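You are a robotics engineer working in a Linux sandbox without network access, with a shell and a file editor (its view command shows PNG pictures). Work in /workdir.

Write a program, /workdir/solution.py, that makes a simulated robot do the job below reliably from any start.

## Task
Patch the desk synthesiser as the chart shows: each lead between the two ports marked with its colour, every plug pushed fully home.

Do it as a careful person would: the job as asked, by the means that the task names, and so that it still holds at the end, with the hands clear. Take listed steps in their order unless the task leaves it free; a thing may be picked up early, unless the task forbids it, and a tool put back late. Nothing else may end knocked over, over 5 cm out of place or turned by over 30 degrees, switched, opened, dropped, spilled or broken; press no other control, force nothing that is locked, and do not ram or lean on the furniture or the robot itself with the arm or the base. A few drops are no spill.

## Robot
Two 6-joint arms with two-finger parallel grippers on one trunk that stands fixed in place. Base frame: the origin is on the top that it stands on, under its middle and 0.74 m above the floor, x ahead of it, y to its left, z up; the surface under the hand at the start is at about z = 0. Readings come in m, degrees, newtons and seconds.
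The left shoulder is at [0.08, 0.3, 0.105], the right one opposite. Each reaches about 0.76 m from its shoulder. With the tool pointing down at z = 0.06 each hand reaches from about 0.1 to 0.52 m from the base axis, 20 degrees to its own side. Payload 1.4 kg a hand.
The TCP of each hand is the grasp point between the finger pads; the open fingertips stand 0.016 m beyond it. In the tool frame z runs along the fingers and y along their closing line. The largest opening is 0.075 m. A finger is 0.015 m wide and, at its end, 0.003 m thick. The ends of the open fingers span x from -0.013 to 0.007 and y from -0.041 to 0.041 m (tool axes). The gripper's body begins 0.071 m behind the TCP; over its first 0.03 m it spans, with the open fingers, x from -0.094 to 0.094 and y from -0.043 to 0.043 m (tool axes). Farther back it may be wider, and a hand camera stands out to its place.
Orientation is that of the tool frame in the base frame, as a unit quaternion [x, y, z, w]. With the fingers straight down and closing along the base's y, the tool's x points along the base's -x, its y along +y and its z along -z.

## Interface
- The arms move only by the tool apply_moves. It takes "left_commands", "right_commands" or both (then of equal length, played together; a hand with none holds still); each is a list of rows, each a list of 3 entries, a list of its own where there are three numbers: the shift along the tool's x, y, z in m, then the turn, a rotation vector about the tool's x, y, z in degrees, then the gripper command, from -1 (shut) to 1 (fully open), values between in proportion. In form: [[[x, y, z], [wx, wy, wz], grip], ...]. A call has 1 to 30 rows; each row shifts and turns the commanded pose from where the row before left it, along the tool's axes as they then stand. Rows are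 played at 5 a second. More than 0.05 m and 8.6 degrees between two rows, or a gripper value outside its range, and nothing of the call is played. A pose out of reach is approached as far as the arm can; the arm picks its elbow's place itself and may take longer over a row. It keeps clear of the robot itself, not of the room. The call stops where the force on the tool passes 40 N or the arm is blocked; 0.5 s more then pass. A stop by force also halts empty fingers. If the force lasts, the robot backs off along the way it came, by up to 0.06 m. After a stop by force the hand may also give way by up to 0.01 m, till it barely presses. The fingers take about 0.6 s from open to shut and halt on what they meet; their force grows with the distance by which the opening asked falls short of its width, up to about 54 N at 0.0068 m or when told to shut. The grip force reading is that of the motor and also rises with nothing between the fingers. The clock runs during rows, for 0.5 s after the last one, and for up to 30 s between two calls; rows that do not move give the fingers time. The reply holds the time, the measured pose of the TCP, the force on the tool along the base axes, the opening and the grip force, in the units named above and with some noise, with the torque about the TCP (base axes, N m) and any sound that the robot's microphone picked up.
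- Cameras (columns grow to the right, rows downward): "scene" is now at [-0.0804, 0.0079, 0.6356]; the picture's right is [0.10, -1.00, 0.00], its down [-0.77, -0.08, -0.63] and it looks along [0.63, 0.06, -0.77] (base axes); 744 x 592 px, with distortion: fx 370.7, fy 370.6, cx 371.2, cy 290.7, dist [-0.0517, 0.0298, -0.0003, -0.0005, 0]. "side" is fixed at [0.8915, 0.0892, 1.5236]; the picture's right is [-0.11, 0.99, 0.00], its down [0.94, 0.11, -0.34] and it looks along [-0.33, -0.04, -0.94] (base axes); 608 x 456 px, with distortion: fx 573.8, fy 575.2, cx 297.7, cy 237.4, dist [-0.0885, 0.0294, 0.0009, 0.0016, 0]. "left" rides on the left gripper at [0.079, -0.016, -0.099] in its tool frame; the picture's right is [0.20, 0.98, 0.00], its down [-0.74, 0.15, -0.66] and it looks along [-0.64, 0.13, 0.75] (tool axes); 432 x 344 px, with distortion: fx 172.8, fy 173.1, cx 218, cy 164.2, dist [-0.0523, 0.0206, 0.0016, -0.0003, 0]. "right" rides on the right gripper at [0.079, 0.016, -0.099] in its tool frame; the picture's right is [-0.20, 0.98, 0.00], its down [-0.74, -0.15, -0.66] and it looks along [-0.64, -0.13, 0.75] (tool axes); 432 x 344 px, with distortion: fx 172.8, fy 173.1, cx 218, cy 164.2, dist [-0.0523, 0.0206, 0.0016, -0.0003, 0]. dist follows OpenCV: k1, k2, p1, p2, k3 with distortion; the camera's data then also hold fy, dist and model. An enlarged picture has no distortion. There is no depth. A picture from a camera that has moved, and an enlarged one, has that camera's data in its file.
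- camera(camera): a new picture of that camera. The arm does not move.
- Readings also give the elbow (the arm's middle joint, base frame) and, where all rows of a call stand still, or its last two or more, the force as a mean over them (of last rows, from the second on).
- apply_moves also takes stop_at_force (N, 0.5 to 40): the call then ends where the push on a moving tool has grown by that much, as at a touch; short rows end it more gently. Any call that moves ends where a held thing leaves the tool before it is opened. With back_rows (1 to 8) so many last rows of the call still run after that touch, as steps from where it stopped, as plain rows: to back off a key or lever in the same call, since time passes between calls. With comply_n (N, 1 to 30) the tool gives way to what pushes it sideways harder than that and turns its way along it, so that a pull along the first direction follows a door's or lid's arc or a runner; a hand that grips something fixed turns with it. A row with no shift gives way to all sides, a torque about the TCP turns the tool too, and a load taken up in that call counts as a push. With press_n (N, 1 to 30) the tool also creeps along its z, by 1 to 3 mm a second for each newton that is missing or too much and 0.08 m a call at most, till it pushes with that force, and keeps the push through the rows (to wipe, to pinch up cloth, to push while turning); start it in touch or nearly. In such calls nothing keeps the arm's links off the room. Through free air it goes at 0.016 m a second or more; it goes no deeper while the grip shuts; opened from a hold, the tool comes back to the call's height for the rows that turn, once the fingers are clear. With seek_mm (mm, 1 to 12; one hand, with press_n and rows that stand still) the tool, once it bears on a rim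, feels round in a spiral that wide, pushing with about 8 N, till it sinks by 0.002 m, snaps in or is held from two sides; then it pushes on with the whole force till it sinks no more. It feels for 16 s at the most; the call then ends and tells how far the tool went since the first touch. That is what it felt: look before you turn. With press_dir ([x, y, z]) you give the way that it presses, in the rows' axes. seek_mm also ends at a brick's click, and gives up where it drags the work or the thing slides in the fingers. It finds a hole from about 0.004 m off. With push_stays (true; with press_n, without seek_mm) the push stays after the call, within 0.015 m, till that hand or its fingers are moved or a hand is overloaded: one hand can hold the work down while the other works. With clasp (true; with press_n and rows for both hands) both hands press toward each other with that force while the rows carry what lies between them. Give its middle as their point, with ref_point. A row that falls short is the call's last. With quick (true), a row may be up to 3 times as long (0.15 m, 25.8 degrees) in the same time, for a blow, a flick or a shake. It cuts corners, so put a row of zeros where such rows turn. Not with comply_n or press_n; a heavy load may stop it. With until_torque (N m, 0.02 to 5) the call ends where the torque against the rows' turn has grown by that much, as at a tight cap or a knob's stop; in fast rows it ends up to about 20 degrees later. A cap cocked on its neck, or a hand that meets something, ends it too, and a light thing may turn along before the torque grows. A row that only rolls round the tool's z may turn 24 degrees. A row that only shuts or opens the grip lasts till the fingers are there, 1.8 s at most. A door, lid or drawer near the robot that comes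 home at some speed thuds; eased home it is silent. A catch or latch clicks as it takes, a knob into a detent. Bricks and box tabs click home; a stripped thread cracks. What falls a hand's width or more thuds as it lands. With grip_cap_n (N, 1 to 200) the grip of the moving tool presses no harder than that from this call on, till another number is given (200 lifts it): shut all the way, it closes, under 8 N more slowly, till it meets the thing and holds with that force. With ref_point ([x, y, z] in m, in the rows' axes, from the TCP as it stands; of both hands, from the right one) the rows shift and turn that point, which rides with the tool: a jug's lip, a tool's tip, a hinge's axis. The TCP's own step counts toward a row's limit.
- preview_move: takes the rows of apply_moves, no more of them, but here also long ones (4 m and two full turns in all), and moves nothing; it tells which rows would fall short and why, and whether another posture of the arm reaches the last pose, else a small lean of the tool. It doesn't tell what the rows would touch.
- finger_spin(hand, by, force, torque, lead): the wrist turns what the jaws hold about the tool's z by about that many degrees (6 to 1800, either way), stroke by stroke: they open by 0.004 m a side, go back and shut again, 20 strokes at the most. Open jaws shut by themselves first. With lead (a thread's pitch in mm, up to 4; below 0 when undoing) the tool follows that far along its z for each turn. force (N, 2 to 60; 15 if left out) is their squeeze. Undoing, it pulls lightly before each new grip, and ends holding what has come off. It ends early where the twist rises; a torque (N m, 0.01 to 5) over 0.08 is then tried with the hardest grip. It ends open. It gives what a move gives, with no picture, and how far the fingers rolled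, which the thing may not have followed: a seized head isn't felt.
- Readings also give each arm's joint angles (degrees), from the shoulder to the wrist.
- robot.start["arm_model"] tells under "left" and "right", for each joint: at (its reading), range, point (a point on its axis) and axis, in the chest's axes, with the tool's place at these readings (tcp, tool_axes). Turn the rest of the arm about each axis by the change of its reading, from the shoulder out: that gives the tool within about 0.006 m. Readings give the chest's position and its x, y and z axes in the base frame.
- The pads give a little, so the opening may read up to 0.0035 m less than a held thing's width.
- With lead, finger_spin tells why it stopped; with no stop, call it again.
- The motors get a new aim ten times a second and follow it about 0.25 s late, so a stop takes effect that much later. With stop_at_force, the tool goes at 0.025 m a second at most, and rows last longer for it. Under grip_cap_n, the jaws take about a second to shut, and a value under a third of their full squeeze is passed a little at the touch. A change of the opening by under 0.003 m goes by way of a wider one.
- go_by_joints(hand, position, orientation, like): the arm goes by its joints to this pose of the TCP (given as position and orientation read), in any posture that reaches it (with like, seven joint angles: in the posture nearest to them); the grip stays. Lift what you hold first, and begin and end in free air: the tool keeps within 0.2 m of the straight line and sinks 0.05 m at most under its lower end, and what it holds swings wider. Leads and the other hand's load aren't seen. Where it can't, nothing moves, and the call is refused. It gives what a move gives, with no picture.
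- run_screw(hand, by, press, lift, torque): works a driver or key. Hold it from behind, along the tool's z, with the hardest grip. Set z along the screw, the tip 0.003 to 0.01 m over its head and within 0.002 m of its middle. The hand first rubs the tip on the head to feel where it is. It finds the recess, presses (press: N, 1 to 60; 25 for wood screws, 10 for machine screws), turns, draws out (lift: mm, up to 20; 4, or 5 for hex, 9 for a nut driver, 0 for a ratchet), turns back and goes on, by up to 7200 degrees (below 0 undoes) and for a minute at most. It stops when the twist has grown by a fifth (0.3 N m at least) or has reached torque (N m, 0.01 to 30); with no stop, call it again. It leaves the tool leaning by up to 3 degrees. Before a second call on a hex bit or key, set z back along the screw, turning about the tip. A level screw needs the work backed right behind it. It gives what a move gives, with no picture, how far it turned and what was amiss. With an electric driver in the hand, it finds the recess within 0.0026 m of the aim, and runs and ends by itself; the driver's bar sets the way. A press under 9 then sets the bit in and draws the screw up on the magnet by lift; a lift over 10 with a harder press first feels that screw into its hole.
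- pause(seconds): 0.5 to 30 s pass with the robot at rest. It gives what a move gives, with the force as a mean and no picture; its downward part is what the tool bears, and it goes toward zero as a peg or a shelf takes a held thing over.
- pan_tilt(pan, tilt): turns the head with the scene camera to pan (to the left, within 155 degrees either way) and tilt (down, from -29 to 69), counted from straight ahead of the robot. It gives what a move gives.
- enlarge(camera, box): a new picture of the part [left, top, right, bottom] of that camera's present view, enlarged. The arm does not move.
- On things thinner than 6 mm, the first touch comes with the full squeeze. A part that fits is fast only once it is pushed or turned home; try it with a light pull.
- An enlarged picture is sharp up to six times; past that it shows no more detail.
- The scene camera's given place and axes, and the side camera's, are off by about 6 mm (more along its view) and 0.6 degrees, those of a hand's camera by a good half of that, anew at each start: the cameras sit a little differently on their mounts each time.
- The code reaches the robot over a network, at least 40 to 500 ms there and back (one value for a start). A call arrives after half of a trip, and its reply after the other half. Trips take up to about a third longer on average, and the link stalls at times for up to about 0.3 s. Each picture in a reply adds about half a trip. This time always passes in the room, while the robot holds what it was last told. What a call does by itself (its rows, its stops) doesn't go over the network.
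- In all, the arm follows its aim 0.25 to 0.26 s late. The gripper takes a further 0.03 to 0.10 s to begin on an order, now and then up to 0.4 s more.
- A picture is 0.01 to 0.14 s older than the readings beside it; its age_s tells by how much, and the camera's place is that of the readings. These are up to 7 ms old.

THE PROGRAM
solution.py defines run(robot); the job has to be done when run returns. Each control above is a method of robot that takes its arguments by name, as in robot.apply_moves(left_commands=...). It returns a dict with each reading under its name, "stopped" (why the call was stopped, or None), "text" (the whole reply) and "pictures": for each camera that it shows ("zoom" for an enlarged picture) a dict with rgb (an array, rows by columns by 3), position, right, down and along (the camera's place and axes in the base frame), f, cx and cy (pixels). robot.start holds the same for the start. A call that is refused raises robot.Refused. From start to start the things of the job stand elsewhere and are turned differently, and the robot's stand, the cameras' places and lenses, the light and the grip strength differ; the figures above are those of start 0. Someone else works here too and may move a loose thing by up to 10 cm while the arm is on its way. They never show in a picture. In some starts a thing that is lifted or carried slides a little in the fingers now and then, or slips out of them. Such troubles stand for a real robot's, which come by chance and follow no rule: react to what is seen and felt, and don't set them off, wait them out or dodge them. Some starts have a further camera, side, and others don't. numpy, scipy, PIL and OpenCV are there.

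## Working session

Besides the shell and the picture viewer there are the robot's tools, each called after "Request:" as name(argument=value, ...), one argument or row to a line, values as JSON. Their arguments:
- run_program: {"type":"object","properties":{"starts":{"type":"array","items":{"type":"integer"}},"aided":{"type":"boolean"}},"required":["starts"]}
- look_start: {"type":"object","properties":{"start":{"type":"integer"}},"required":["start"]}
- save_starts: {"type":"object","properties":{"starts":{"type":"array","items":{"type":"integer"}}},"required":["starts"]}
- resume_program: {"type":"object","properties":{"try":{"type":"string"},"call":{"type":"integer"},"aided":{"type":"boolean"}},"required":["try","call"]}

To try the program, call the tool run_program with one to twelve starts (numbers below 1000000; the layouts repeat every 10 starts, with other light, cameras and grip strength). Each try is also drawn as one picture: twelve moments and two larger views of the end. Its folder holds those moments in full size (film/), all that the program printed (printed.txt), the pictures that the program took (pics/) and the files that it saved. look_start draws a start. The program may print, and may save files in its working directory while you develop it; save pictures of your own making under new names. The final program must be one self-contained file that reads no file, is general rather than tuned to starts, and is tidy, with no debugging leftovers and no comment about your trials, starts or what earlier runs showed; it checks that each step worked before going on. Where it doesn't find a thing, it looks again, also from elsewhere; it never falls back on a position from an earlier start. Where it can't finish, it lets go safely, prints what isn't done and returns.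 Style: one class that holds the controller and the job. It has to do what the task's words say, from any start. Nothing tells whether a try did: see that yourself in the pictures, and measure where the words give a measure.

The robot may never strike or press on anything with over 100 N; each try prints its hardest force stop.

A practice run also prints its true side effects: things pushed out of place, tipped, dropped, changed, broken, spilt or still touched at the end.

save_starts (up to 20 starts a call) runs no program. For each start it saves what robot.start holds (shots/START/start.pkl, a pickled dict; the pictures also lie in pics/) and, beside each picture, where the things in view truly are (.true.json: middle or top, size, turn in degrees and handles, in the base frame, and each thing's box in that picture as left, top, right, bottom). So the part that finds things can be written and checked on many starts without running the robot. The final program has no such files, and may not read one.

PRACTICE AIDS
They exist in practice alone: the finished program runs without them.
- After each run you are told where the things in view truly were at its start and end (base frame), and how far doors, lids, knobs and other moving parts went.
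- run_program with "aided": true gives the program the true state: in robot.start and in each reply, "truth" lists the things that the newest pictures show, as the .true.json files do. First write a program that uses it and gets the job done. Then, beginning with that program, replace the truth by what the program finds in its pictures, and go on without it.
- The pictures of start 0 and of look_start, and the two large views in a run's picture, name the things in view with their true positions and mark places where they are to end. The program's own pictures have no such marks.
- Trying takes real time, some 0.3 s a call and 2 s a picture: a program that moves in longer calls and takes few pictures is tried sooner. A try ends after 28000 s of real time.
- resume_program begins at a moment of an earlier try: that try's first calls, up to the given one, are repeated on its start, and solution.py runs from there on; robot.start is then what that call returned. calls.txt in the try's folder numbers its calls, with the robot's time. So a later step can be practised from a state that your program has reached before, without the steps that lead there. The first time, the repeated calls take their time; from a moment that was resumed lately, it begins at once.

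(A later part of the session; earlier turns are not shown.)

Request:
run_program(
  starts=[80,81,82,83,84,85,86,87,88,89,95,97],
  aided=true,
)

```text
start 80: the program ran to its end; ended at 1999 s after 1259 calls; force stops 0; side effects: none; picture: runs/038_start80/film.png
truly, at the start (base frame, m): green synthesiser lead middle [0.339, -0.416, 0.003]; green patch plug middle [0.451, -0.425, 0.007], turned 63.0 degrees; green patch plug middle [0.435, -0.47, 0.007], turned -102.0 degrees; red synthesiser lead middle [0.518, -0.301, 0.012]; red patch plug middle [0.494, -0.192, 0.016], turned 136.0 degrees; red patch plug middle [0.542, -0.192, 0.016], turned 34.0 degrees; yellow synthesiser lead middle [0.398, -0.301, 0.012]; yellow patch plug middle [0.374, -0.192, 0.016], turned 134.0 degrees; yellow patch plug middle [0.422, -0.192, 0.016], turned 49.0 degrees; blue synthesiser lead middle [0.518, 0.341, 0.012]; blue patch plug middle [0.542, 0.232, 0.016], turned -33.0 degrees; blue patch plug middle [0.494, 0.232, 0.016], turned -132.0 degrees; white synthesiser lead middle [0.208, 0.456, 0.003]; white patch plug middle [0.283, 0.539, 0.007], turned 102.0 degrees; white patch plug middle [0.311, 0.5, 0.007], turned -30.0 degrees; orange synthesiser lead middle [0.398, 0.341, 0.012]
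truly, at the end (base frame, m): green synthesiser lead middle [0.385, -0.084, 0.105]; green patch plug middle [0.451, -0.096, 0.059], turned -176.0 degrees; green patch plug middle [0.403, -0.038, 0.059], turned 85.0 degrees; red synthesiser lead middle [0.46, 0.017, 0.134]; red patch plug middle [0.499, -0.038, 0.059], turned 81.0 degrees; red patch plug middle [0.403, 0.02, 0.059], turned 74.0 degrees; yellow synthesiser lead middle [0.484, 0.08, 0.141]; yellow patch plug middle [0.499, 0.02, 0.059], turned 62.0 degrees; yellow patch plug middle [0.403, 0.078, 0.059], turned 46.0 degrees; blue synthesiser lead middle [0.417, 0.096, 0.086]; blue patch plug middle [0.451, 0.136, 0.059], turned -62.0 degrees; blue patch plug middle [0.451, 0.078, 0.059], turned -28.0 degrees; white synthesiser lead middle [0.44, 0.074, 0.134]; white patch plug middle [0.451, 0.02, 0.059], turned -49.0 degrees; white patch plug middle [0.499, 0.136, 0.059], turned 164.0 degrees; orange synthesiser lead middle [0.466, 0.025, 0.134]
All leads are patched.

start 81: the program ran to its end; ended at 1494 s after 1199 calls; force stops 0; side effects: none; picture: runs/038_start81/film.png
truly, at the start (base frame, m): green synthesiser lead middle [0.344, -0.442, 0.003]; green patch plug middle [0.454, -0.455, 0.007], turned 47.0 degrees; green patch plug middle [0.439, -0.501, 0.007], turned -85.0 degrees; red synthesiser lead middle [0.522, -0.288, 0.012]; red patch plug middle [0.498, -0.179, 0.016], turned 155.0 degrees; red patch plug middle [0.546, -0.179, 0.016], turned 25.0 degrees; yellow synthesiser lead middle [0.402, -0.288, 0.012]; yellow patch plug middle [0.378, -0.178, 0.016], turned 148.0 degrees; yellow patch plug middle [0.426, -0.178, 0.016], turned 32.0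 degrees; blue synthesiser lead middle [0.523, 0.355, 0.012]; blue patch plug middle [0.547, 0.245, 0.016], turned -25.0 degrees; blue patch plug middle [0.499, 0.245, 0.016], turned -149.0 degrees; white synthesiser lead middle [0.342, 0.575, 0.003]; white patch plug middle [0.449, 0.543, 0.007], turned 38.0 degrees; white patch plug middle [0.426, 0.501, 0.007], turned -95.0 degrees; orange synthesiser lead middle [0.403, 0.355, 0.012]
truly, at the end (base frame, m): green synthesiser lead middle [0.469, -0.021, 0.094]; green patch plug middle [0.407, -0.024, 0.059], turned 73.0 degrees; green patch plug middle [0.455, -0.083, 0.059], turned -143.0 degrees; red synthesiser lead middle [0.479, 0.056, 0.112]; red patch plug middle [0.503, -0.025, 0.059], turned 90.0 degrees; red patch plug middle [0.407, 0.033, 0.059], turned 77.0 degrees; yellow synthesiser lead middle [0.499, 0.093, 0.106]; yellow patch plug middle [0.503, 0.033, 0.059], turned 53.0 degrees; yellow patch plug middle [0.408, 0.092, 0.059], turned 48.0 degrees; blue synthesiser lead middle [0.504, 0.109, 0.082]; blue patch plug middle [0.456, 0.091, 0.059], turned -32.0 degrees; blue patch plug middle [0.456, 0.149, 0.059], turned -64.0 degrees; white synthesiser lead middle [0.527, 0.064, 0.122]; white patch plug middle [0.455, 0.033, 0.059], turned -85.0 degrees; white patch plug middle [0.504, 0.149, 0.059], turned -83.0 degrees; orange synthesiser lead middle [0.473, 0.038, 0.127]
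All leads are patched.

start 82: the program ran to its end; ended at 1398 s after 1188 calls; force stops 0; side effects: none; picture: runs/038_start82/film.png
truly, at the start (base frame, m): green synthesiser lead middle [0.222, -0.467, 0.003]; green patch plug middle [0.334, -0.466, 0.007], turned 54.0 degrees; green patch plug middle [0.324, -0.513, 0.007], turned -78.0 degrees; red synthesiser lead middle [0.518, -0.301, 0.012]; red patch plug middle [0.494, -0.192, 0.016], turned 155.0 degrees; red patch plug middle [0.542, -0.192, 0.016], turned 25.0 degrees; yellow synthesiser lead middle [0.398, -0.301, 0.012]; yellow patch plug middle [0.374, -0.192, 0.016], turned 148.0 degrees; yellow patch plug middle [0.422, -0.192, 0.016], turned 32.0 degrees; blue synthesiser lead middle [0.518, 0.341, 0.012]; blue patch plug middle [0.542, 0.232, 0.016], turned -24.0 degrees; blue patch plug middle [0.494, 0.232, 0.016], turned -149.0 degrees; white synthesiser lead middle [0.29, 0.57, 0.003]; white patch plug middle [0.401, 0.562, 0.007], turned 50.0 degrees; white patch plug middle [0.388, 0.516, 0.007], turned -82.0 degrees; orange synthesiser lead middle [0.398, 0.341, 0.012]
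truly, at the end (base frame, m): green synthesiser lead middle [0.399, -0.089, 0.102]; green patch plug middle [0.451, -0.096, 0.059], turned -164.0 degrees; green patch plug middle [0.403, -0.038, 0.059], turned 103.0 degrees; red synthesiser lead middle [0.433, -0.043, 0.098]; red patch plug middle [0.403, 0.02, 0.059], turned 66.0 degrees; red patch plug middle [0.499, -0.038, 0.059], turned 80.0 degrees; yellow synthesiser lead middle [0.479, 0.078, 0.147]; yellow patch plug middle [0.499, 0.02, 0.06], turned 66.0 degrees; yellow patch plug middle [0.403, 0.078, 0.059], turned 42.0 degrees; blue synthesiser lead middle [0.404, 0.097, 0.095]; blue patch plug middle [0.451, 0.078, 0.059], turned -41.0 degrees; blue patch plug middle [0.451, 0.136, 0.059], turned 169.0 degrees; white synthesiser lead middle [0.431, 0.091, 0.114]; white patch plug middle [0.499, 0.136, 0.059], turned -79.0 degrees; white patch plug middle [0.451, 0.02, 0.059], turned -12.0 degrees; orange synthesiser lead middle [0.461, 0.025, 0.133]
All leads are patched.

start 83: the program ran to its end; ended at 1670 s after 1137 calls; force stops 0; side effects: none; picture: runs/038_start83/film.png
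truly, at the start (base frame, m): green synthesiser lead middle [0.221, -0.539, 0.003]; green patch plug middle [0.299, -0.46, 0.007], turned 100.0 degrees; green patch plug middle [0.325, -0.5, 0.007], turned -32.0 degrees; red synthesiser lead middle [0.518, -0.301, 0.012]; red patch plug middle [0.494, -0.192, 0.016], turned 155.0 degrees; red patch plug middle [0.542, -0.192, 0.016], turned 25.0 degrees; yellow synthesiser lead middle [0.398, -0.301, 0.012]; yellow patch plug middle [0.374, -0.192, 0.016], turned 148.0 degrees; yellow patch plug middle [0.422, -0.192, 0.016], turned 32.0 degrees; blue synthesiser lead middle [0.518, 0.341, 0.012]; blue patch plug middle [0.542, 0.232, 0.016], turned -24.0 degrees; blue patch plug middle [0.494, 0.232, 0.016], turned -149.0 degrees; white synthesiser lead middle [0.095, 0.46, 0.003]; white patch plug middle [0.194, 0.514, 0.007], turned 82.0 degrees; white patch plug middle [0.207, 0.467, 0.007], turned -50.0 degrees; orange synthesiser lead middle [0.398, 0.341, 0.012]
truly, at the end (base frame, m): green synthesiser lead middle [0.392, -0.09, 0.098]; green patch plug middle [0.403, -0.038, 0.059], turned 44.0 degrees; green patch plug middle [0.451, -0.096, 0.059], turned 80.0 degrees; red synthesiser lead middle [0.472, 0.035, 0.139]; red patch plug middle [0.499, -0.038, 0.059], turned 75.0 degrees; red patch plug middle [0.403, 0.02, 0.059], turned 81.0 degrees; yellow synthesiser lead middle [0.478, 0.075, 0.15]; yellow patch plug middle [0.499, 0.02, 0.059], turned 65.0 degrees; yellow patch plug middle [0.403, 0.078, 0.059], turned 44.0 degrees; blue synthesiser lead middle [0.499, 0.093, 0.083]; blue patch plug middle [0.451, 0.078, 0.059], turned -25.0 degrees; blue patch plug middle [0.451, 0.136, 0.059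], turned -68.0 degrees; white synthesiser lead middle [0.439, 0.074, 0.139]; white patch plug middle [0.499, 0.136, 0.059], turned -90.0 degrees; white patch plug middle [0.451, 0.02, 0.059], turned -7.0 degrees; orange synthesiser lead middle [0.46, 0.027, 0.136]
All leads are patched.

start 84: the program ran to its end; ended at 2219 s after 1427 calls; force stops 0; side effects: none; picture: runs/038_start84/film.png
truly, at the start (base frame, m): green synthesiser lead middle [0.163, -0.514, 0.003]; green patch plug middle [0.258, -0.456, 0.007], turned 86.0 degrees; green patch plug middle [0.274, -0.501, 0.007], turned -46.0 degrees; red synthesiser lead middle [0.518, -0.301, 0.012]; red patch plug middle [0.494, -0.192, 0.016], turned 155.0 degrees; red patch plug middle [0.542, -0.192, 0.016], turned 25.0 degrees; yellow synthesiser lead middle [0.398, -0.301, 0.012]; yellow patch plug middle [0.374, -0.192, 0.016], turned 148.0 degrees; yellow patch plug middle [0.422, -0.192, 0.016], turned 32.0 degrees; blue synthesiser lead middle [0.518, 0.341, 0.012]; blue patch plug middle [0.542, 0.232, 0.016], turned -24.0 degrees; blue patch plug middle [0.494, 0.232, 0.016], turned -149.0 degrees; white synthesiser lead middle [0.291, 0.515, 0.003]; white patch plug middle [0.402, 0.505, 0.007], turned 49.0 degrees; white patch plug middle [0.388, 0.459, 0.007], turned -84.0 degrees; orange synthesiser lead middle [0.398, 0.341, 0.012]
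truly, at the end (base frame, m): green synthesiser lead middle [0.393, -0.073, 0.092]; green patch plug middle [0.403, -0.038, 0.059], turned 66.0 degrees; green patch plug middle [0.451, -0.096, 0.059], turned 89.0 degrees; red synthesiser lead middle [0.474, 0.031, 0.141]; red patch plug middle [0.499, -0.038, 0.059], turned 86.0 degrees; red patch plug middle [0.403, 0.02, 0.059], turned 74.0 degrees; yellow synthesiser lead middle [0.477, 0.065, 0.154]; yellow patch plug middle [0.499, 0.02, 0.059], turned 62.0 degrees; yellow patch plug middle [0.403, 0.078, 0.059], turned 47.0 degrees; blue synthesiser lead middle [0.47, 0.092, 0.159]; blue patch plug middle [0.451, 0.078, 0.059], turned -46.0 degrees; blue patch plug middle [0.451, 0.136, 0.059], turned -62.0 degrees; white synthesiser lead middle [0.439, 0.08, 0.134]; white patch plug middle [0.451, 0.02, 0.059], turned -49.0 degrees; white patch plug middle [0.499, 0.136, 0.059], turned 176.0 degrees; orange synthesiser lead middle [0.458, 0.023, 0.136]
All leads are patched.

start 85: the program ran to its end; ended at 1501 s after 1112 calls; force stops 0; side effects: none; picture: runs/038_start85/film.png
truly, at the start (base frame, m): green synthesiser lead middle [0.14, -0.508, 0.003]; green patch plug middle [0.247, -0.541, 0.007], turned 37.0 degrees; green patch plug middle [0.223, -0.583, 0.007], turned -95.0 degrees; red synthesiser lead middle [0.518, -0.401, 0.012]; red patch plug middle [0.494, -0.292, 0.016], turned 155.0 degrees; red patch plug middle [0.542, -0.292, 0.016], turned 25.0 degrees; yellow synthesiser lead middle [0.398, -0.401, 0.012]; yellow patch plug middle [0.374, -0.292, 0.016], turned 148.0 degrees; yellow patch plug middle [0.422, -0.292, 0.016], turned 32.0 degrees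; blue synthesiser lead middle [0.518, 0.241, 0.012]; blue patch plug middle [0.542, 0.132, 0.016], turned -24.0 degrees; blue patch plug middle [0.494, 0.132, 0.016], turned -149.0 degrees; white synthesiser lead middle [0.306, 0.388, 0.003]; white patch plug middle [0.416, 0.404, 0.007], turned 63.0 degrees; white patch plug middle [0.413, 0.356, 0.007], turned -70.0 degrees; orange synthesiser lead middle [0.398, 0.241, 0.012]
truly, at the end (base frame, m): green synthesiser lead middle [0.401, -0.175, 0.098]; green patch plug middle [0.451, -0.196, 0.059], turned -178.0 degrees; green patch plug middle [0.403, -0.138, 0.059], turned 90.0 degrees; red synthesiser lead middle [0.475, -0.071, 0.144]; red patch plug middle [0.499, -0.138, 0.059], turned 57.0 degrees; red patch plug middle [0.403, -0.08, 0.059], turned 89.0 degrees; yellow synthesiser lead middle [0.475, -0.029, 0.155]; yellow patch plug middle [0.499, -0.08, 0.059], turned 45.0 degrees; yellow patch plug middle [0.403, -0.022, 0.059], turned 53.0 degrees; blue synthesiser lead middle [0.406, 0.005, 0.086]; blue patch plug middle [0.451, 0.036, 0.059], turned -90.0 degrees; blue patch plug middle [0.451, -0.022, 0.059], turned -28.0 degrees; white synthesiser lead middle [0.436, -0.019, 0.131]; white patch plug middle [0.451, -0.08, 0.059], turned -43.0 degrees; white patch plug middle [0.499, 0.036, 0.059], turned 151.0 degrees; orange synthesiser lead middle [0.455, -0.079, 0.135]
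All leads are patched.

start 86: the program ran to its end; ended at 1277 s after 1158 calls; force stops 0; side effects: none; picture: runs/038_start86/film.png
truly, at the start (base frame, m): green synthesiser lead middle [0.288, -0.491, 0.003]; green patch plug middle [0.377, -0.423, 0.007], turned 91.0 degrees; green patch plug middle [0.397, -0.467, 0.007], turned -41.0 degrees; red synthesiser lead middle [0.518, -0.301, 0.012]; red patch plug middle [0.494, -0.192, 0.016], turned 155.0 degrees; red patch plug middle [0.542, -0.192, 0.016], turned 25.0 degrees; yellow synthesiser lead middle [0.398, -0.301, 0.012]; yellow patch plug middle [0.374, -0.192, 0.016], turned 148.0 degrees; yellow patch plug middle [0.422, -0.192, 0.016], turned 32.0 degrees; blue synthesiser lead middle [0.518, 0.341, 0.012]; blue patch plug middle [0.542, 0.232, 0.016], turned -24.0 degrees; blue patch plug middle [0.494, 0.232, 0.016], turned -149.0 degrees; white synthesiser lead middle [0.167, 0.545, 0.003]; white patch plug middle [0.276, 0.523, 0.007], turned 43.0 degrees; white patch plug middle [0.257, 0.479, 0.007], turned -90.0 degrees; orange synthesiser lead middle [0.398, 0.341, 0.012]
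truly, at the end (base frame, m): green synthesiser lead middle [0.401, -0.061, 0.093]; green patch plug middle [0.403, -0.038, 0.059], turned 76.0 degrees; green patch plug middle [0.451, -0.096, 0.059], turned 84.0 degrees; red synthesiser lead middle [0.472, 0.034, 0.14]; red patch plug middle [0.499, -0.038, 0.059], turned 85.0 degrees; red patch plug middle [0.403, 0.02, 0.059], turned 80.0 degrees; yellow synthesiser lead middle [0.476, 0.063, 0.155]; yellow patch plug middle [0.499, 0.02, 0.059], turned 54.0 degrees; yellow patch plug middle [0.403, 0.078, 0.059], turned 40.0 degrees; blue synthesiser lead middle [0.466, 0.09, 0.158]; blue patch plug middle [0.451, 0.078, 0.059], turned -50.0 degrees; blue patch plug middle [0.451, 0.136, 0.059], turned -64.0 degrees; white synthesiser lead middle [0.439, 0.074, 0.139]; white patch plug middle [0.499, 0.136, 0.059], turned -84.0 degrees; white patch plug middle [0.451, 0.02, 0.059], turned -4.0 degrees; orange synthesiser lead middle [0.457, 0.027, 0.136]
All leads are patched.

start 87: the program ran to its end; ended at 1660 s after 1136 calls; force stops 0; side effects: none; picture: runs/038_start87/film.png
truly, at the start (base frame, m): green synthesiser lead middle [0.321, -0.559, 0.003]; green patch plug middle [0.393, -0.474, 0.007], turned 123.0 degrees; green patch plug middle [0.422, -0.512, 0.007], turned 122.0 degrees; red synthesiser lead middle [0.518, -0.301, 0.012]; red patch plug middle [0.494, -0.192, 0.016], turned 155.0 degrees; red patch plug middle [0.542, -0.192, 0.016], turned 25.0 degrees; yellow synthesiser lead middle [0.398, -0.301, 0.012]; yellow patch plug middle [0.374, -0.192, 0.016], turned 148.0 degrees; yellow patch plug middle [0.422, -0.192, 0.016], turned 32.0 degrees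; blue synthesiser lead middle [0.518, 0.341, 0.012]; blue patch plug middle [0.542, 0.232, 0.016], turned -24.0 degrees; blue patch plug middle [0.494, 0.232, 0.016], turned -149.0 degrees; white synthesiser lead middle [0.33, 0.541, 0.003]; white patch plug middle [0.442, 0.538, 0.007], turned 53.0 degrees; white patch plug middle [0.431, 0.491, 0.007], turned -79.0 degrees; orange synthesiser lead middle [0.398, 0.341, 0.012]
truly, at the end (base frame, m): green synthesiser lead middle [0.449, -0.021, 0.116]; green patch plug middle [0.451, -0.096, 0.059], turned 83.0 degrees; green patch plug middle [0.403, -0.038, 0.059], turned 69.0 degrees; red synthesiser lead middle [0.428, -0.039, 0.099]; red patch plug middle [0.403, 0.02, 0.059], turned 64.0 degrees; red patch plug middle [0.499, -0.038, 0.059], turned 76.0 degrees; yellow synthesiser lead middle [0.48, 0.067, 0.151]; yellow patch plug middle [0.499, 0.02, 0.059], turned 64.0 degrees; yellow patch plug middle [0.403, 0.078, 0.059], turned 35.0 degrees; blue synthesiser lead middle [0.479, 0.095, 0.155]; blue patch plug middle [0.451, 0.078, 0.059], turned -42.0 degrees; blue patch plug middle [0.451, 0.136, 0.059], turned -70.0 degrees; white synthesiser lead middle [0.438, 0.086, 0.129]; white patch plug middle [0.451, 0.02, 0.059], turned -48.0 degrees; white patch plug middle [0.499, 0.136, 0.059], turned 164.0 degrees; orange synthesiser lead middle [0.462, 0.023, 0.134]
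All leads are patched.

start 88: the program ran to its end; ended at 1764 s after 1179 calls; force stops 0; side effects: none; picture: runs/038_start88/film.png
truly, at the start (base frame, m): green synthesiser lead middle [0.251, -0.436, 0.003]; green patch plug middle [0.363, -0.441, 0.007], turned 51.0 degrees; green patch plug middle [0.35, -0.488, 0.007], turned -81.0 degrees; red synthesiser lead middle [0.518, -0.301, 0.012]; red patch plug middle [0.494, -0.192, 0.016], turned 155.0 degrees; red patch plug middle [0.542, -0.192, 0.016], turned 25.0 degrees; yellow synthesiser lead middle [0.398, -0.301, 0.012]; yellow patch plug middle [0.374, -0.192, 0.016], turned 148.0 degrees; yellow patch plug middle [0.422, -0.192, 0.016], turned 32.0 degrees; blue synthesiser lead middle [0.518, 0.341, 0.012]; blue patch plug middle [0.542, 0.232, 0.016], turned -24.0 degrees; blue patch plug middle [0.494, 0.232, 0.016], turned -149.0 degrees; white synthesiser lead middle [0.307, 0.547, 0.003]; white patch plug middle [0.418, 0.537, 0.007], turned 49.0 degrees; white patch plug middle [0.403, 0.491, 0.007], turned -83.0 degrees; orange synthesiser lead middle [0.398, 0.341, 0.012]
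truly, at the end (base frame, m): green synthesiser lead middle [0.404, -0.068, 0.129]; green patch plug middle [0.451, -0.096, 0.059], turned -155.0 degrees; green patch plug middle [0.402, -0.038, 0.059], turned 95.0 degrees; red synthesiser lead middle [0.471, 0.036, 0.139]; red patch plug middle [0.499, -0.038, 0.059], turned 77.0 degrees; red patch plug middle [0.403, 0.02, 0.059], turned 94.0 degrees; yellow synthesiser lead middle [0.475, 0.063, 0.156]; yellow patch plug middle [0.499, 0.02, 0.059], turned 55.0 degrees; yellow patch plug middle [0.403, 0.078, 0.059], turned 63.0 degrees; blue synthesiser lead middle [0.467, 0.091, 0.158]; blue patch plug middle [0.45, 0.078, 0.059], turned -37.0 degrees; blue patch plug middle [0.451, 0.136, 0.059], turned -67.0 degrees; white synthesiser lead middle [0.439, 0.076, 0.134]; white patch plug middle [0.499, 0.136, 0.059], turned -85.0 degrees; white patch plug middle [0.451, 0.02, 0.059], turned -13.0 degrees; orange synthesiser lead middle [0.457, 0.026, 0.136]
All leads are patched.

start 89: the program ran to its end; ended at 1845 s after 1116 calls; force stops 0; side effects: none; picture: runs/038_start89/film.png
truly, at the start (base frame, m): green synthesiser lead middle [0.348, -0.496, 0.003]; green patch plug middle [0.443, -0.437, 0.007], turned 86.0 degrees; green patch plug middle [0.459, -0.482, 0.007], turned -46.0 degrees; red synthesiser lead middle [0.518, -0.301, 0.012]; red patch plug middle [0.494, -0.192, 0.016], turned 155.0 degrees; red patch plug middle [0.542, -0.192, 0.016], turned 25.0 degrees; yellow synthesiser lead middle [0.398, -0.301, 0.012]; yellow patch plug middle [0.374, -0.192, 0.016], turned 148.0 degrees; yellow patch plug middle [0.422, -0.192, 0.016], turned 32.0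 degrees; blue synthesiser lead middle [0.518, 0.341, 0.012]; blue patch plug middle [0.542, 0.232, 0.016], turned -24.0 degrees; blue patch plug middle [0.494, 0.232, 0.016], turned -149.0 degrees; white synthesiser lead middle [0.142, 0.507, 0.003]; white patch plug middle [0.253, 0.497, 0.007], turned 49.0 degrees; white patch plug middle [0.239, 0.452, 0.007], turned -83.0 degrees; orange synthesiser lead middle [0.398, 0.341, 0.012]
truly, at the end (base frame, m): green synthesiser lead middle [0.387, -0.084, 0.108]; green patch plug middle [0.451, -0.096, 0.059], turned -161.0 degrees; green patch plug middle [0.403, -0.038, 0.059], turned 80.0 degrees; red synthesiser lead middle [0.473, 0.041, 0.128]; red patch plug middle [0.499, -0.038, 0.059], turned 95.0 degrees; red patch plug middle [0.403, 0.02, 0.059], turned 74.0 degrees; yellow synthesiser lead middle [0.481, 0.076, 0.147]; yellow patch plug middle [0.499, 0.02, 0.059], turned 52.0 degrees; yellow patch plug middle [0.403, 0.078, 0.059], turned 55.0 degrees; blue synthesiser lead middle [0.408, 0.103, 0.088]; blue patch plug middle [0.451, 0.136, 0.059], turned -65.0 degrees; blue patch plug middle [0.451, 0.078, 0.059], turned -32.0 degrees; white synthesiser lead middle [0.435, 0.085, 0.119]; white patch plug middle [0.499, 0.136, 0.059], turned -78.0 degrees; white patch plug middle [0.451, 0.02, 0.059], turned -17.0 degrees; orange synthesiser lead middle [0.462, 0.024, 0.134]
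All leads are patched.

start 95: the program ran to its end; ended at 1584 s after 1389 calls; force stops 0; side effects: none; picture: runs/038_start95/film.png
truly, at the start (base frame, m): green synthesiser lead middle [0.14, -0.508, 0.003]; green patch plug middle [0.247, -0.541, 0.007], turned 37.0 degrees; green patch plug middle [0.223, -0.583, 0.007], turned -95.0 degrees; red synthesiser lead middle [0.518, -0.401, 0.012]; red patch plug middle [0.494, -0.292, 0.016], turned 155.0 degrees; red patch plug middle [0.542, -0.292, 0.016], turned 25.0 degrees; yellow synthesiser lead middle [0.398, -0.401, 0.012]; yellow patch plug middle [0.374, -0.292, 0.016], turned 148.0 degrees; yellow patch plug middle [0.422, -0.292, 0.016], turned 32.0 degrees; blue synthesiser lead middle [0.518, 0.241, 0.012]; blue patch plug middle [0.542, 0.132, 0.016], turned -24.0 degrees; blue patch plug middle [0.494, 0.132, 0.016], turned -149.0 degrees; white synthesiser lead middle [0.306, 0.388, 0.003]; white patch plug middle [0.416, 0.404, 0.007], turned 63.0 degrees; white patch plug middle [0.413, 0.356, 0.007], turned -70.0 degrees; orange synthesiser lead middle [0.398, 0.241, 0.012]
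truly, at the end (base frame, m): green synthesiser lead middle [0.394, -0.185, 0.098]; green patch plug middle [0.451, -0.196, 0.059], turned -175.0 degrees; green patch plug middle [0.403, -0.138, 0.059], turned 90.0 degrees; red synthesiser lead middle [0.478, -0.07, 0.136]; red patch plug middle [0.499, -0.138, 0.059], turned 59.0 degrees; red patch plug middle [0.403, -0.08, 0.059], turned 120.0 degrees; yellow synthesiser lead middle [0.428, -0.052, 0.085]; yellow patch plug middle [0.403, -0.022, 0.059], turned 27.0 degrees; yellow patch plug middle [0.499, -0.08, 0.059], turned 43.0 degrees; blue synthesiser lead middle [0.405, 0.008, 0.089]; blue patch plug middle [0.451, 0.036, 0.059], turned -87.0 degrees; blue patch plug middle [0.451, -0.022, 0.059], turned -24.0 degrees; white synthesiser lead middle [0.437, -0.018, 0.13]; white patch plug middle [0.451, -0.08, 0.059], turned -45.0 degrees; white patch plug middle [0.499, 0.036, 0.059], turned 154.0 degrees; orange synthesiser lead middle [0.462, -0.077, 0.133]
All leads are patched.

start 97: the program ran to its end; ended at 1704 s after 1226 calls; force stops 0; side effects: none; picture: runs/038_start97/film.png
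truly, at the start (base frame, m): green synthesiser lead middle [0.321, -0.559, 0.003]; green patch plug middle [0.393, -0.474, 0.007], turned 123.0 degrees; green patch plug middle [0.422, -0.512, 0.007], turned 122.0 degrees; red synthesiser lead middle [0.518, -0.301, 0.012]; red patch plug middle [0.494, -0.192, 0.016], turned 155.0 degrees; red patch plug middle [0.542, -0.192, 0.016], turned 25.0 degrees; yellow synthesiser lead middle [0.398, -0.301, 0.012]; yellow patch plug middle [0.374, -0.192, 0.016], turned 148.0 degrees; yellow patch plug middle [0.422, -0.192, 0.016], turned 32.0 degrees; blue synthesiser lead middle [0.518, 0.341, 0.012]; blue patch plug middle [0.542, 0.232, 0.016], turned -24.0 degrees; blue patch plug middle [0.494, 0.232, 0.016], turned -149.0 degrees; white synthesiser lead middle [0.33, 0.541, 0.003]; white patch plug middle [0.442, 0.538, 0.007], turned 53.0 degrees; white patch plug middle [0.431, 0.491, 0.007], turned -79.0 degrees; orange synthesiser lead middle [0.398, 0.341, 0.012]
truly, at the end (base frame, m): green synthesiser lead middle [0.445, -0.019, 0.115]; green patch plug middle [0.451, -0.096, 0.059], turned 75.0 degrees; green patch plug middle [0.403, -0.038, 0.059], turned 78.0 degrees; red synthesiser lead middle [0.477, 0.033, 0.137]; red patch plug middle [0.499, -0.038, 0.059], turned 75.0 degrees; red patch plug middle [0.403, 0.02, 0.059], turned 85.0 degrees; yellow synthesiser lead middle [0.481, 0.078, 0.145]; yellow patch plug middle [0.499, 0.02, 0.059], turned 57.0 degrees; yellow patch plug middle [0.403, 0.078, 0.059], turned 47.0 degrees; blue synthesiser lead middle [0.407, 0.104, 0.088]; blue patch plug middle [0.451, 0.136, 0.059], turned -71.0 degrees; blue patch plug middle [0.451, 0.078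, 0.059], turned -33.0 degrees; white synthesiser lead middle [0.437, 0.084, 0.128]; white patch plug middle [0.451, 0.02, 0.059], turned -54.0 degrees; white patch plug middle [0.499, 0.136, 0.059], turned 165.0 degrees; orange synthesiser lead middle [0.461, 0.023, 0.135]
All leads are patched.
```

```bash
cd /workdir && python3 lg.py 038; grep -h -e SETBACK -e MOVED runs/038_start*/log.txt | sed 's/\[[^]]*\] //' | sort | uniq -c
```

```text
start80 t 1968 r 3529 
  blue 47T 60C 87Er3 132R (F3 11.0 .52) 141El13 183T 200El10 
  green 278T 291C 311H 317C 344El3 <398 ['stopped in row 1 (left hand): the arm was blocked; the commanded pose> <402 ['heard: snap', 'stopped in row 7 (left hand): the arm was blocked; the> <404 ['stopped in row 8 (left hand): the arm was blocked; the commanded pose> 426Er1 
  yellow 478T 491C 521Er5 540R 560Er8 607El9 672stir 
  red 723T 736C 766El6 <835 ['heard: snap', 'stopped in row 6 (left hand): the arm was blocked; the> <837 ['stopped in row 7 (left hand): the arm was blocked; the commanded pose> 859Er5 
  white 905T 917C 933H 939C 972Er2 993R 1015Er7 1060El14 
  orange 1108T 1121C 1151El12 1204Er2 all [#1259 t1985 r3558]
start81 t 1475 r 2860 
  blue 49T 62C 94Er3 115R (F3 11.8 .53) 124El13 171T 186El10 
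  green 240T 251C 266H 272C 306El3 <379 ['stopped in row 1 (left hand): the arm was blocked; the commanded pose> 401Er1 
  yellow 447T 458C 487Er0 524R (F0 12.8 .72) 542El9 585T 605El8 
  red 671T 684C 713El6 <764 ['heard: snap', 'stopped in row 1 (left hand): the arm was blocked; the> <766 ['stopped in row 8 (left hand): the arm was blocked; the commanded pose> 788Er5 <816 ['stopped in row 1 (right hand): the arm was blocked; the commanded pos> 
  white 842T 854C 874Er0 909R (F0 11.0 .48) 927El14 971T 987El7 
  orange 1053T 1066C 1096El12 1139Er2 all [#1199 t1487 r2893]
start82 t 1380 r 2880 
  blue 47T 58C 80H 86C 107Er4 141R 156Er10 193El13 
  green 241T 252C 268H 274C 304El6 345R (F6 11.2 .47) 363Er1 405T 424Er3 
  yellow 474T 485C 515Er5 540R 562Er8 <625 ['stopped in row 1 (right hand): the arm was blocked (hand on something> 645El9 
  red 692T 695!notake 717T 730C 754El6 <789 ['stopped in row 1 (left hand): the arm was blocked; the commanded pose> 811Er5 
  white 862T 876C 897Er2 927R 947Er7 993El14 
  orange 1038T 1051C 1084El12 1128Er2 all [#1188 t1391 r2924]
start83 t 1643 r 3068 
  blue 46T 62C 92Er3 112R (F3 10.8 .48) 121El13 166T 183El10 
  green 245T 259C 292El3 <314 ['stopped in row 1 (left hand): the arm was blocked; the commanded pose> <316 ['heard: snap', 'stopped in row 7 (left hand): the arm was blocked; the> <318 ['stopped in row 8 (left hand): the arm was blocked; the commanded pose> 340Er1 
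  yellow 397T 410C 437Er5 476R 499Er8 <523 ['stopped in row 1 (right hand): the arm was blocked; the commanded pos> 543El9 
  red 600T 606!notake 630T 643C 674El6 <728 ['stopped in row 1 (left hand): the arm was blocked; the commanded pose> 748Er5 
  white 799T 813C 840Er2 858R 878Er7 923El14 
  orange 994T 1007C 1037El12 1081Er2 all [#1137 t1658 r3101]
start84 t 2195 r 3854 
  blue 47T 65C 86Er4 109R 123Er10 161El13 
  green 218T 232C 264El6 305R (F6 12.0 .46) 323Er1 401T 420Er3 
  yellow 471T 484C 514Er5 530R 550Er8 <589 ['stopped in row 1 (right hand): the arm was blocked; the commanded pos> 609El9 
  red 658T 671C 732!notstill 736C 792!notstill 796C 850!notstill 856Er5 913T <930 ['heard: pop']> 939C 970El6 <1005 ['stopped in row 1 (left hand): the arm was blocked; the commanded pos> 1025Er5 
  white 1077T 1090C 1106H 1112C 1145Er2 1174R 1193Er7 1237El14 
  orange 1284T 1297C 1327El12 1372Er2 all [#1427 t2210 r3883]
start85 t 1479 r 2940 
  blue 46T 59C 89Er4 110R 123Er10 159El13 
  green 218T 229C 244H 250C 282El6 302R (F6 12.2 .57) 320Er1 374T 394Er3 
  yellow 445T 458C 487Er5 507R 527Er8 <553 ['stopped in row 1 (right hand): the arm was blocked; the commanded pos> 575El9 
  red 637T 652C 679El6 <714 ['stopped in row 1 (left hand): the arm was blocked; the commanded pose> 734Er5 
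  white 779T 790C 805H 811C 831Er2 849R 869Er7 915El14 
  orange 964T 979C 1006El12 1050Er2 all [#1112 t1492 r2976]
start86 t 1261 r 2665 
  blue 47T 63C 96Er4 171R 185Er10 233El13 
  green 282T 296C 326El6 346R (F6 11.2 .50) 364Er1 405T 423Er3 
  yellow 477T 488C 508Er5 528R 547Er8 <574 ['stopped in row 1 (right hand): the arm was blocked; the commanded pos> 594El9 
  red 672T 685C 715El6 <747 ['heard: snap', 'stopped in row 1 (left hand): the arm was blocked; the> <749 ['stopped in row 6 (left hand): the arm was blocked; the commanded pose> 771Er5 
  white 817T 830C 866Er0 888R 909Er7 977El14 
  orange 1022T 1035C 1056El12 1101Er2 all [#1158 t1272 r2700]
start87 t 1632 r 3151 
  blue 47T 63C 88Er4 134R 147Er10 181El13 
  green 239T 253C 278El3 <347 ['stopped in row 1 (left hand): the arm was blocked; the commanded pose> <349 ['heard: snap', 'stopped in row 6 (left hand): the arm was blocked; the> <351 ['stopped in row 7 (left hand): the arm was blocked; the commanded pose> 373Er1 
  yellow 424T 437C 458Er0 480R 502Er8 <528 ['stopped in row 1 (right hand): the arm was blocked; the commanded pos> 548El9 
  red 598T 611C 638El6 <671 ['stopped in row 1 (left hand): the arm was blocked; the commanded pose> <673 ['heard: snap', 'stopped in row 7 (left hand): the arm was blocked; the> <675 ['stopped in row 8 (left hand): the arm was blocked; the commanded pose> 697Er5 
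  white 747T 758C 773H 779C 813Er0 837R 859Er7 922El14 955R 
  orange 992T 1005C 1035El12 1079Er2 all [#1136 t1648 r3185]
start88 t 1737 r 3289 
  blue 46T 59C 89Er4 110R 124Er10 185El13 
  green 238T 249C 265H 271C 296El6 326R (F6 11.8 .52) 344Er1 386T 406Er3 
  yellow 458T 470C 497Er5 522R 545Er8 <572 ['stopped in row 1 (right hand): the arm was blocked; the commanded pos> 592El9 
  red 640T 653C 686El6 <707 ['stopped in row 1 (left hand): the arm was blocked; the commanded pose> <717 ['heard: snap', 'stopped in row 10 (left hand): the arm was blocked; th> <719 ['stopped in row 10 (left hand): the arm was blocked; the commanded pos> 741Er5 
  white 803T 817C 851Er0 896R 917Er7 960El14 
  orange 1016T 1029C 1055El12 1110Er2 all [#1179 t1753 r3321]
start89 t 1813 r 3237 
  blue 47T 60C 87Er4 108R 122Er10 160El13 
  green 209T 222C 237H 243C 272El3 <331 ['heard: snap', 'stopped in row 1 (left hand): the arm was blocked; the> <333 ['stopped in row 7 (left hand): the arm was blocked; the commanded pose> 355Er1 
  yellow 407T 418C 438Er5 456R 477Er8 532El9 
  red 577T 589C 619El6 <660 ['heard: snap', 'stopped in row 8 (left hand): the arm was blocked; the> <662 ['stopped in row 8 (left hand): the arm was blocked; the commanded pose> 684Er5 
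  white 730T 744C 775Er2 812R 834Er7 887El14 
  orange 945T 958C 985El12 1061Er2 all [#1116 t1830 r3270]
start95 t 1567 r 3144 
  blue 46T 57C 84Er4 104R 118Er10 155El13 
  green 204T 215C 230H 236C 272El6 292R (F6 11.2 .48) 310Er1 365T 385Er3 
  yellow 441T 454C 477Er5 512R 534Er8 580El9 
  red 635T 650C 677El12 737R 759El6 791R (F6 3.0 .47) 828Er5 876T (F6 3.5 .44) 915T 935Er6 940stir 
  white 1017T 1028C 1050H 1056C 1090Er2 1114R 1135Er7 1193El14 
  orange 1243T 1259C 1279El12 1328Er2 (T8 -0.2 .26) all [#1389 t1578 r3173]
start97 t 1680 r 3223 
  blue 47T 60C 89Er4 122R 135Er10 169El13 
  green 218T 232C 262El3 <331 ['heard: snap', 'stopped in row 2 (left hand): the arm was blocked; the> <333 ['stopped in row 7 (left hand): the arm was blocked; the commanded pose> 355Er1 
  yellow 426T 439C 470Er0 498R 519Er8 568El9 
  red 613T 626C 655El6 <704 ['heard: snap', 'stopped in row 7 (left hand): the arm was blocked; the> <706 ['stopped in row 8 (left hand): the arm was blocked; the commanded pose> 728Er5 
  white 783T 796C 815H 821C 858Er0 885R 907Er7 950R 984El14 
  orange 1054T 1067C 1100El12 1157Er2 all [#1226 t1694 r3255]
      2 SETBACK a red plug lies where no hand can take it
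      3 SETBACK the hanging red plug does not keep still
```

```bash
cd /workdir && grep 'gauge' runs/038_start82/log.txt | grep yellow | cut -c1-200; for r in runs/038_start*; do echo -n "${r: -2} "; grep gauge $r/log.txt | tail -12 | sed -E 's/.*gauge [0-9]+ (.)[a-z]* ([0-9]+) [A-Za-z]+ h ([-0-9.]+) sc ([0-9.]+) (\[\(\[[^,]*, [^,]*, ([0-9.]+)\])?.*/\1\2:\3(\4)\6/' | tr '\n' ' '; echo; done
```

```text
    gauge 643 yellow 8 True h 0.7 sc 0.64 [([0.499, 0.02, 0.06], 1)]
    gauge 686 yellow 9 True h -0.5 sc 0.62 [([0.403, 0.078, 0.059], 1)]
    gauge 1179 yellow 9 True h -0.5 sc 0.33 [([0.403, 0.078, 0.059], 0)]
    gauge 1181 yellow 8 True h 0.5 sc 0.54 [([0.499, 0.02, 0.06], 0)]
80 r5:-0.2(0.60)0.059 r6:-0.2(0.52)0.059 o12:-0.2(0.50) o2:-0.2(0.45) y9:-0.2(0.66)0.059 y8:-0.5(0.53)0.059 g1:0.3(0.53)0.059 g3:-0.2(0.57)0.059 b13:-0.2(0.52)0.059 b10:-0.2(0.48)0.059 w7:0.3(0.41)0.059 w14:-0.2(0.53)0.059 
81 r5:-0.2(0.60)0.059 r6:0.0(0.57)0.059 o2:-0.5(0.43) o12:-0.2(0.58) y9:0.0(0.73)0.059 y8:-0.2(0.57)0.059 g1:-0.2(0.69)0.059 g3:0.0(0.63)0.059 b13:0.0(0.62)0.059 b10:-0.2(0.63)0.059 w7:-0.8(0.46)0.059 w14:-0.5(0.51)0.059 
82 r6:-0.2(0.54)0.059 r5:-0.5(0.55)0.059 o2:-0.8(0.40) o12:-0.2(0.57) y9:-0.5(0.33)0.059 y8:0.5(0.54)0.06 g1:-0.2(0.43)0.059 g3:-0.5(0.58)0.059 b13:0.0(0.41)0.059 b10:-0.2(0.51)0.059 w7:0.5(0.44)0.059 w14:-1.2(0.44)0.059 
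83 r5:-0.2(0.65)0.059 r6:0.0(0.57)0.059 o2:-0.2(0.45) o12:0.0(0.57) y8:-0.2(0.57)0.059 y9:0.0(0.65)0.059 g1:-0.2(0.57)0.059 g3:0.3(0.61)0.059 b13:0.0(0.51)0.059 b10:-0.2(0.48)0.059 w7:0.3(0.35)0.059 w14:-0.2(0.34)0.059 
84 r5:-0.2(0.63)0.059 r6:0.0(0.54)0.059 o2:-0.8(0.46) o12:-0.2(0.54) y9:0.0(0.69)0.059 y8:-0.2(0.54)0.059 g3:0.0(0.61)0.059 g1:-0.5(0.59)0.059 b13:-0.2(0.57)0.059 b10:-0.2(0.40)0.059 w14:-0.2(0.49)0.059 w7:0.0(0.39)0.059 
85 r5:-0.2(0.65)0.059 r6:0.0(0.54)0.059 o12:0.0(0.52) o2:-0.2(0.45) y8:0.0(0.31)0.059 y9:0.3(0.56)0.059 g1:0.0(0.63)0.059 g3:-0.2(0.59)0.059 b10:-0.5(0.43)0.059 b13:-0.2(0.57)0.059 w7:-0.5(0.30)0.059 w14:-0.8(0.39)0.059 
86 r6:0.0(0.51)0.059 r5:-0.5(0.58)0.059 o12:-0.2(0.49) o2:-0.5(0.33) y8:-0.5(0.51)0.059 y9:-0.2(0.63)0.059 g1:-0.2(0.55)0.059 g3:0.0(0.54)0.059 b13:0.0(0.45)0.059 b10:-0.2(0.33)0.059 w7:-1.0(0.38)0.059 w14:-0.8(0.44)0.059 
87 r6:0.0(0.55)0.059 r5:0.0(0.46)0.059 o12:-0.2(0.51) o2:-0.2(0.43) y8:0.0(0.35)0.059 y9:0.0(0.65)0.059 g1:0.0(0.56)0.059 g3:-0.2(0.48)0.059 b13:0.0(0.53)0.059 b10:-0.2(0.33)0.059 w14:-0.8(0.35)0.059 w7:0.7(0.34)0.059 
88 r6:-0.2(0.55)0.059 r5:-0.5(0.59)0.059 o12:-0.2(0.54) o2:-0.2(0.33) y8:-0.2(0.54)0.059 y9:0.0(0.64)0.059 g1:0.0(0.61)0.059 g3:-0.2(0.59)0.059 b10:-0.2(0.34)0.059 b13:-0.5(0.48)0.059 w14:-0.5(0.36)0.059 w7:0.7(0.38)0.059 
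89 r6:0.0(0.56)0.059 r5:-0.2(0.66)0.059 o12:-0.2(0.56) o2:-0.2(0.50) y8:-0.2(0.61)0.059 y9:-0.2(0.50)0.059 g1:0.3(0.59)0.059 g3:-0.2(0.62)0.059 b13:-0.2(0.45)0.059 b10:0.0(0.46)0.059 w14:-0.5(0.52)0.059 w7:0.7(0.42)0.059 
95 r5:-0.2(0.57)0.059 r6:-0.2(0.52)0.059 o12:-0.2(0.42) o2:-0.2(0.43) y9:0.0(0.54)0.059 y8:-0.2(0.26)0.059 g1:-0.2(0.51)0.059 g3:-0.2(0.52)0.059 b13:-0.2(0.50)0.059 b10:0.0(0.32)0.059 w14:-0.5(0.47)0.059 w7:0.5(0.41)0.059 
97 r6:0.0(0.53)0.059 r5:-0.2(0.46)0.059 o12:0.0(0.50) o2:-0.5(0.39) y8:-0.2(0.41)0.059 y9:0.0(0.67)0.059 g3:-0.2(0.58)0.059 g1:0.0(0.62)0.059 b13:-0.5(0.39)0.059 b10:-0.2(0.43)0.059 w14:-0.5(0.53)0.059 w7:0.3(0.40)0.059 
```

```bash
cd /workdir && ./part.sh 038_start82 596 644 230 | grep -v -e 'reg ' | tail -40; cat part.sh
```

```text
[#615 t763 r1651] push right [0.5066 0.0172 0.0572]
 bear 616 1 tip [506.3 19.3 -6.] F [1.1, 0.9, 1.4]
 bear 617 2 tip [505.6 19.5 -7.2] F [-4.0, -2.1, -0.8]
 bear 618 3.5 tip [506. 19. -10.1] F [1.8, 1.4, 4.2]
 bear 619 5 tip [505.3 19.5 -15.4] F [-3.6, -1.8, 1.4]
 bear 620 7 tip [505.2 19. -19.] F [1.9, 1.9, 6.3]
 bear 621 9 tip [504.4 18.3 -22.1] F [-3.5, -1.6, 8.0]
 bear 622 11 tip [503.6 18.6 -23.9] F [-0.2, 1.2, 10.2]
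 TEXT 623 ['heard: snap']
 bear 623 13 tip [502.1 18.3 -32.7] F [-1.1, 0.2, 11.1]
 bear 624 15 tip [502.1 17.8 -33.5] F [-3.1, -0.9, 14.0]
 TEXT 625 ['stopped in row 1 (right hand): the arm was blocked (hand on something outside); the commanded pose is now the measured one']
 bear 626 17 tip [505.4 20. -28.5] F [-0.2, -0.6, 1.3]
 bear 627 0 tip [505.7 20.3 -27.7] F [1.6, 1.1, 2.1]
[#627 t774 r1674] let_go right
 fingers 628 (np.float64(0.024),) 0.0239 0.1
 glide 629 r z 102 lag [-0.4 -0.5 -1. 0.7 0.5 -0.4] F [1.8, 2.0, -1.3] free
[#629 t777 r1680] rise right
 glide 630 r z 129 lag [-0.2 -0.8 -0. -0.2 0.4 -0.2] F [-4.6, -0.9, -4.7] free
 glide 632 r z 170 lag [-0.1 0. -0.3 0. 0.4 0.] F [-7.3, -3.1, -3.8] free
 glide 634 r z 210 lag [-0.1 0.4 0. -0.3 0.4 0.] F [-9.0, -4.8, -6.6] free
 glide 636 r z 244 lag [-0. 0.4 -0.2 0. 0.4 0.1] F [0.0, 1.2, 0.7] free
 glide 638 r z 268 lag [-0.2 -0.6 -0.2 0. 0.7 0.1] F [2.6, 1.6, 1.5] free
 glide 640 r z 300 lag [-0.3 -0.8 0.7 -0.5 0.6 -0.2] F [7.8, 3.1, 7.4] free
 travel 641 right [0. -12. 82. 70. 0. 0.] span 0.000 open 0.0239
 gauge 643 yellow 8 True h 0.7 sc 0.64 [([0.499, 0.02, 0.06], 1)]
[#643 t788 r1698] insert left
 fit [644] c [0.5033 0.1398 0.2342] ax [0.06 -0.01 -1.] tilt 4 dr [0. 0.1 0.] sc 0.77 0.73 [([0.493, 0.141, 0.234], 4)]
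 held [-0.6 0.1 10.7] slant 58.5 skew 0.2 q [-5. 26. 42. 85. -54. 63.]
#!/bin/bash
# part.sh run from to [width]
awk -v a=$2 -v b=$3 '/^\[#/{n=substr($1,3)+0} n>=a && n<b' runs/$1/log.txt | grep -v -E "SAVED|advance" | sed -e 's/  */ /g' -e 's/array//g' -e 's/\[ /[/g' -e 's/ \]/]/g' | cut -c1-${4:-150}
```

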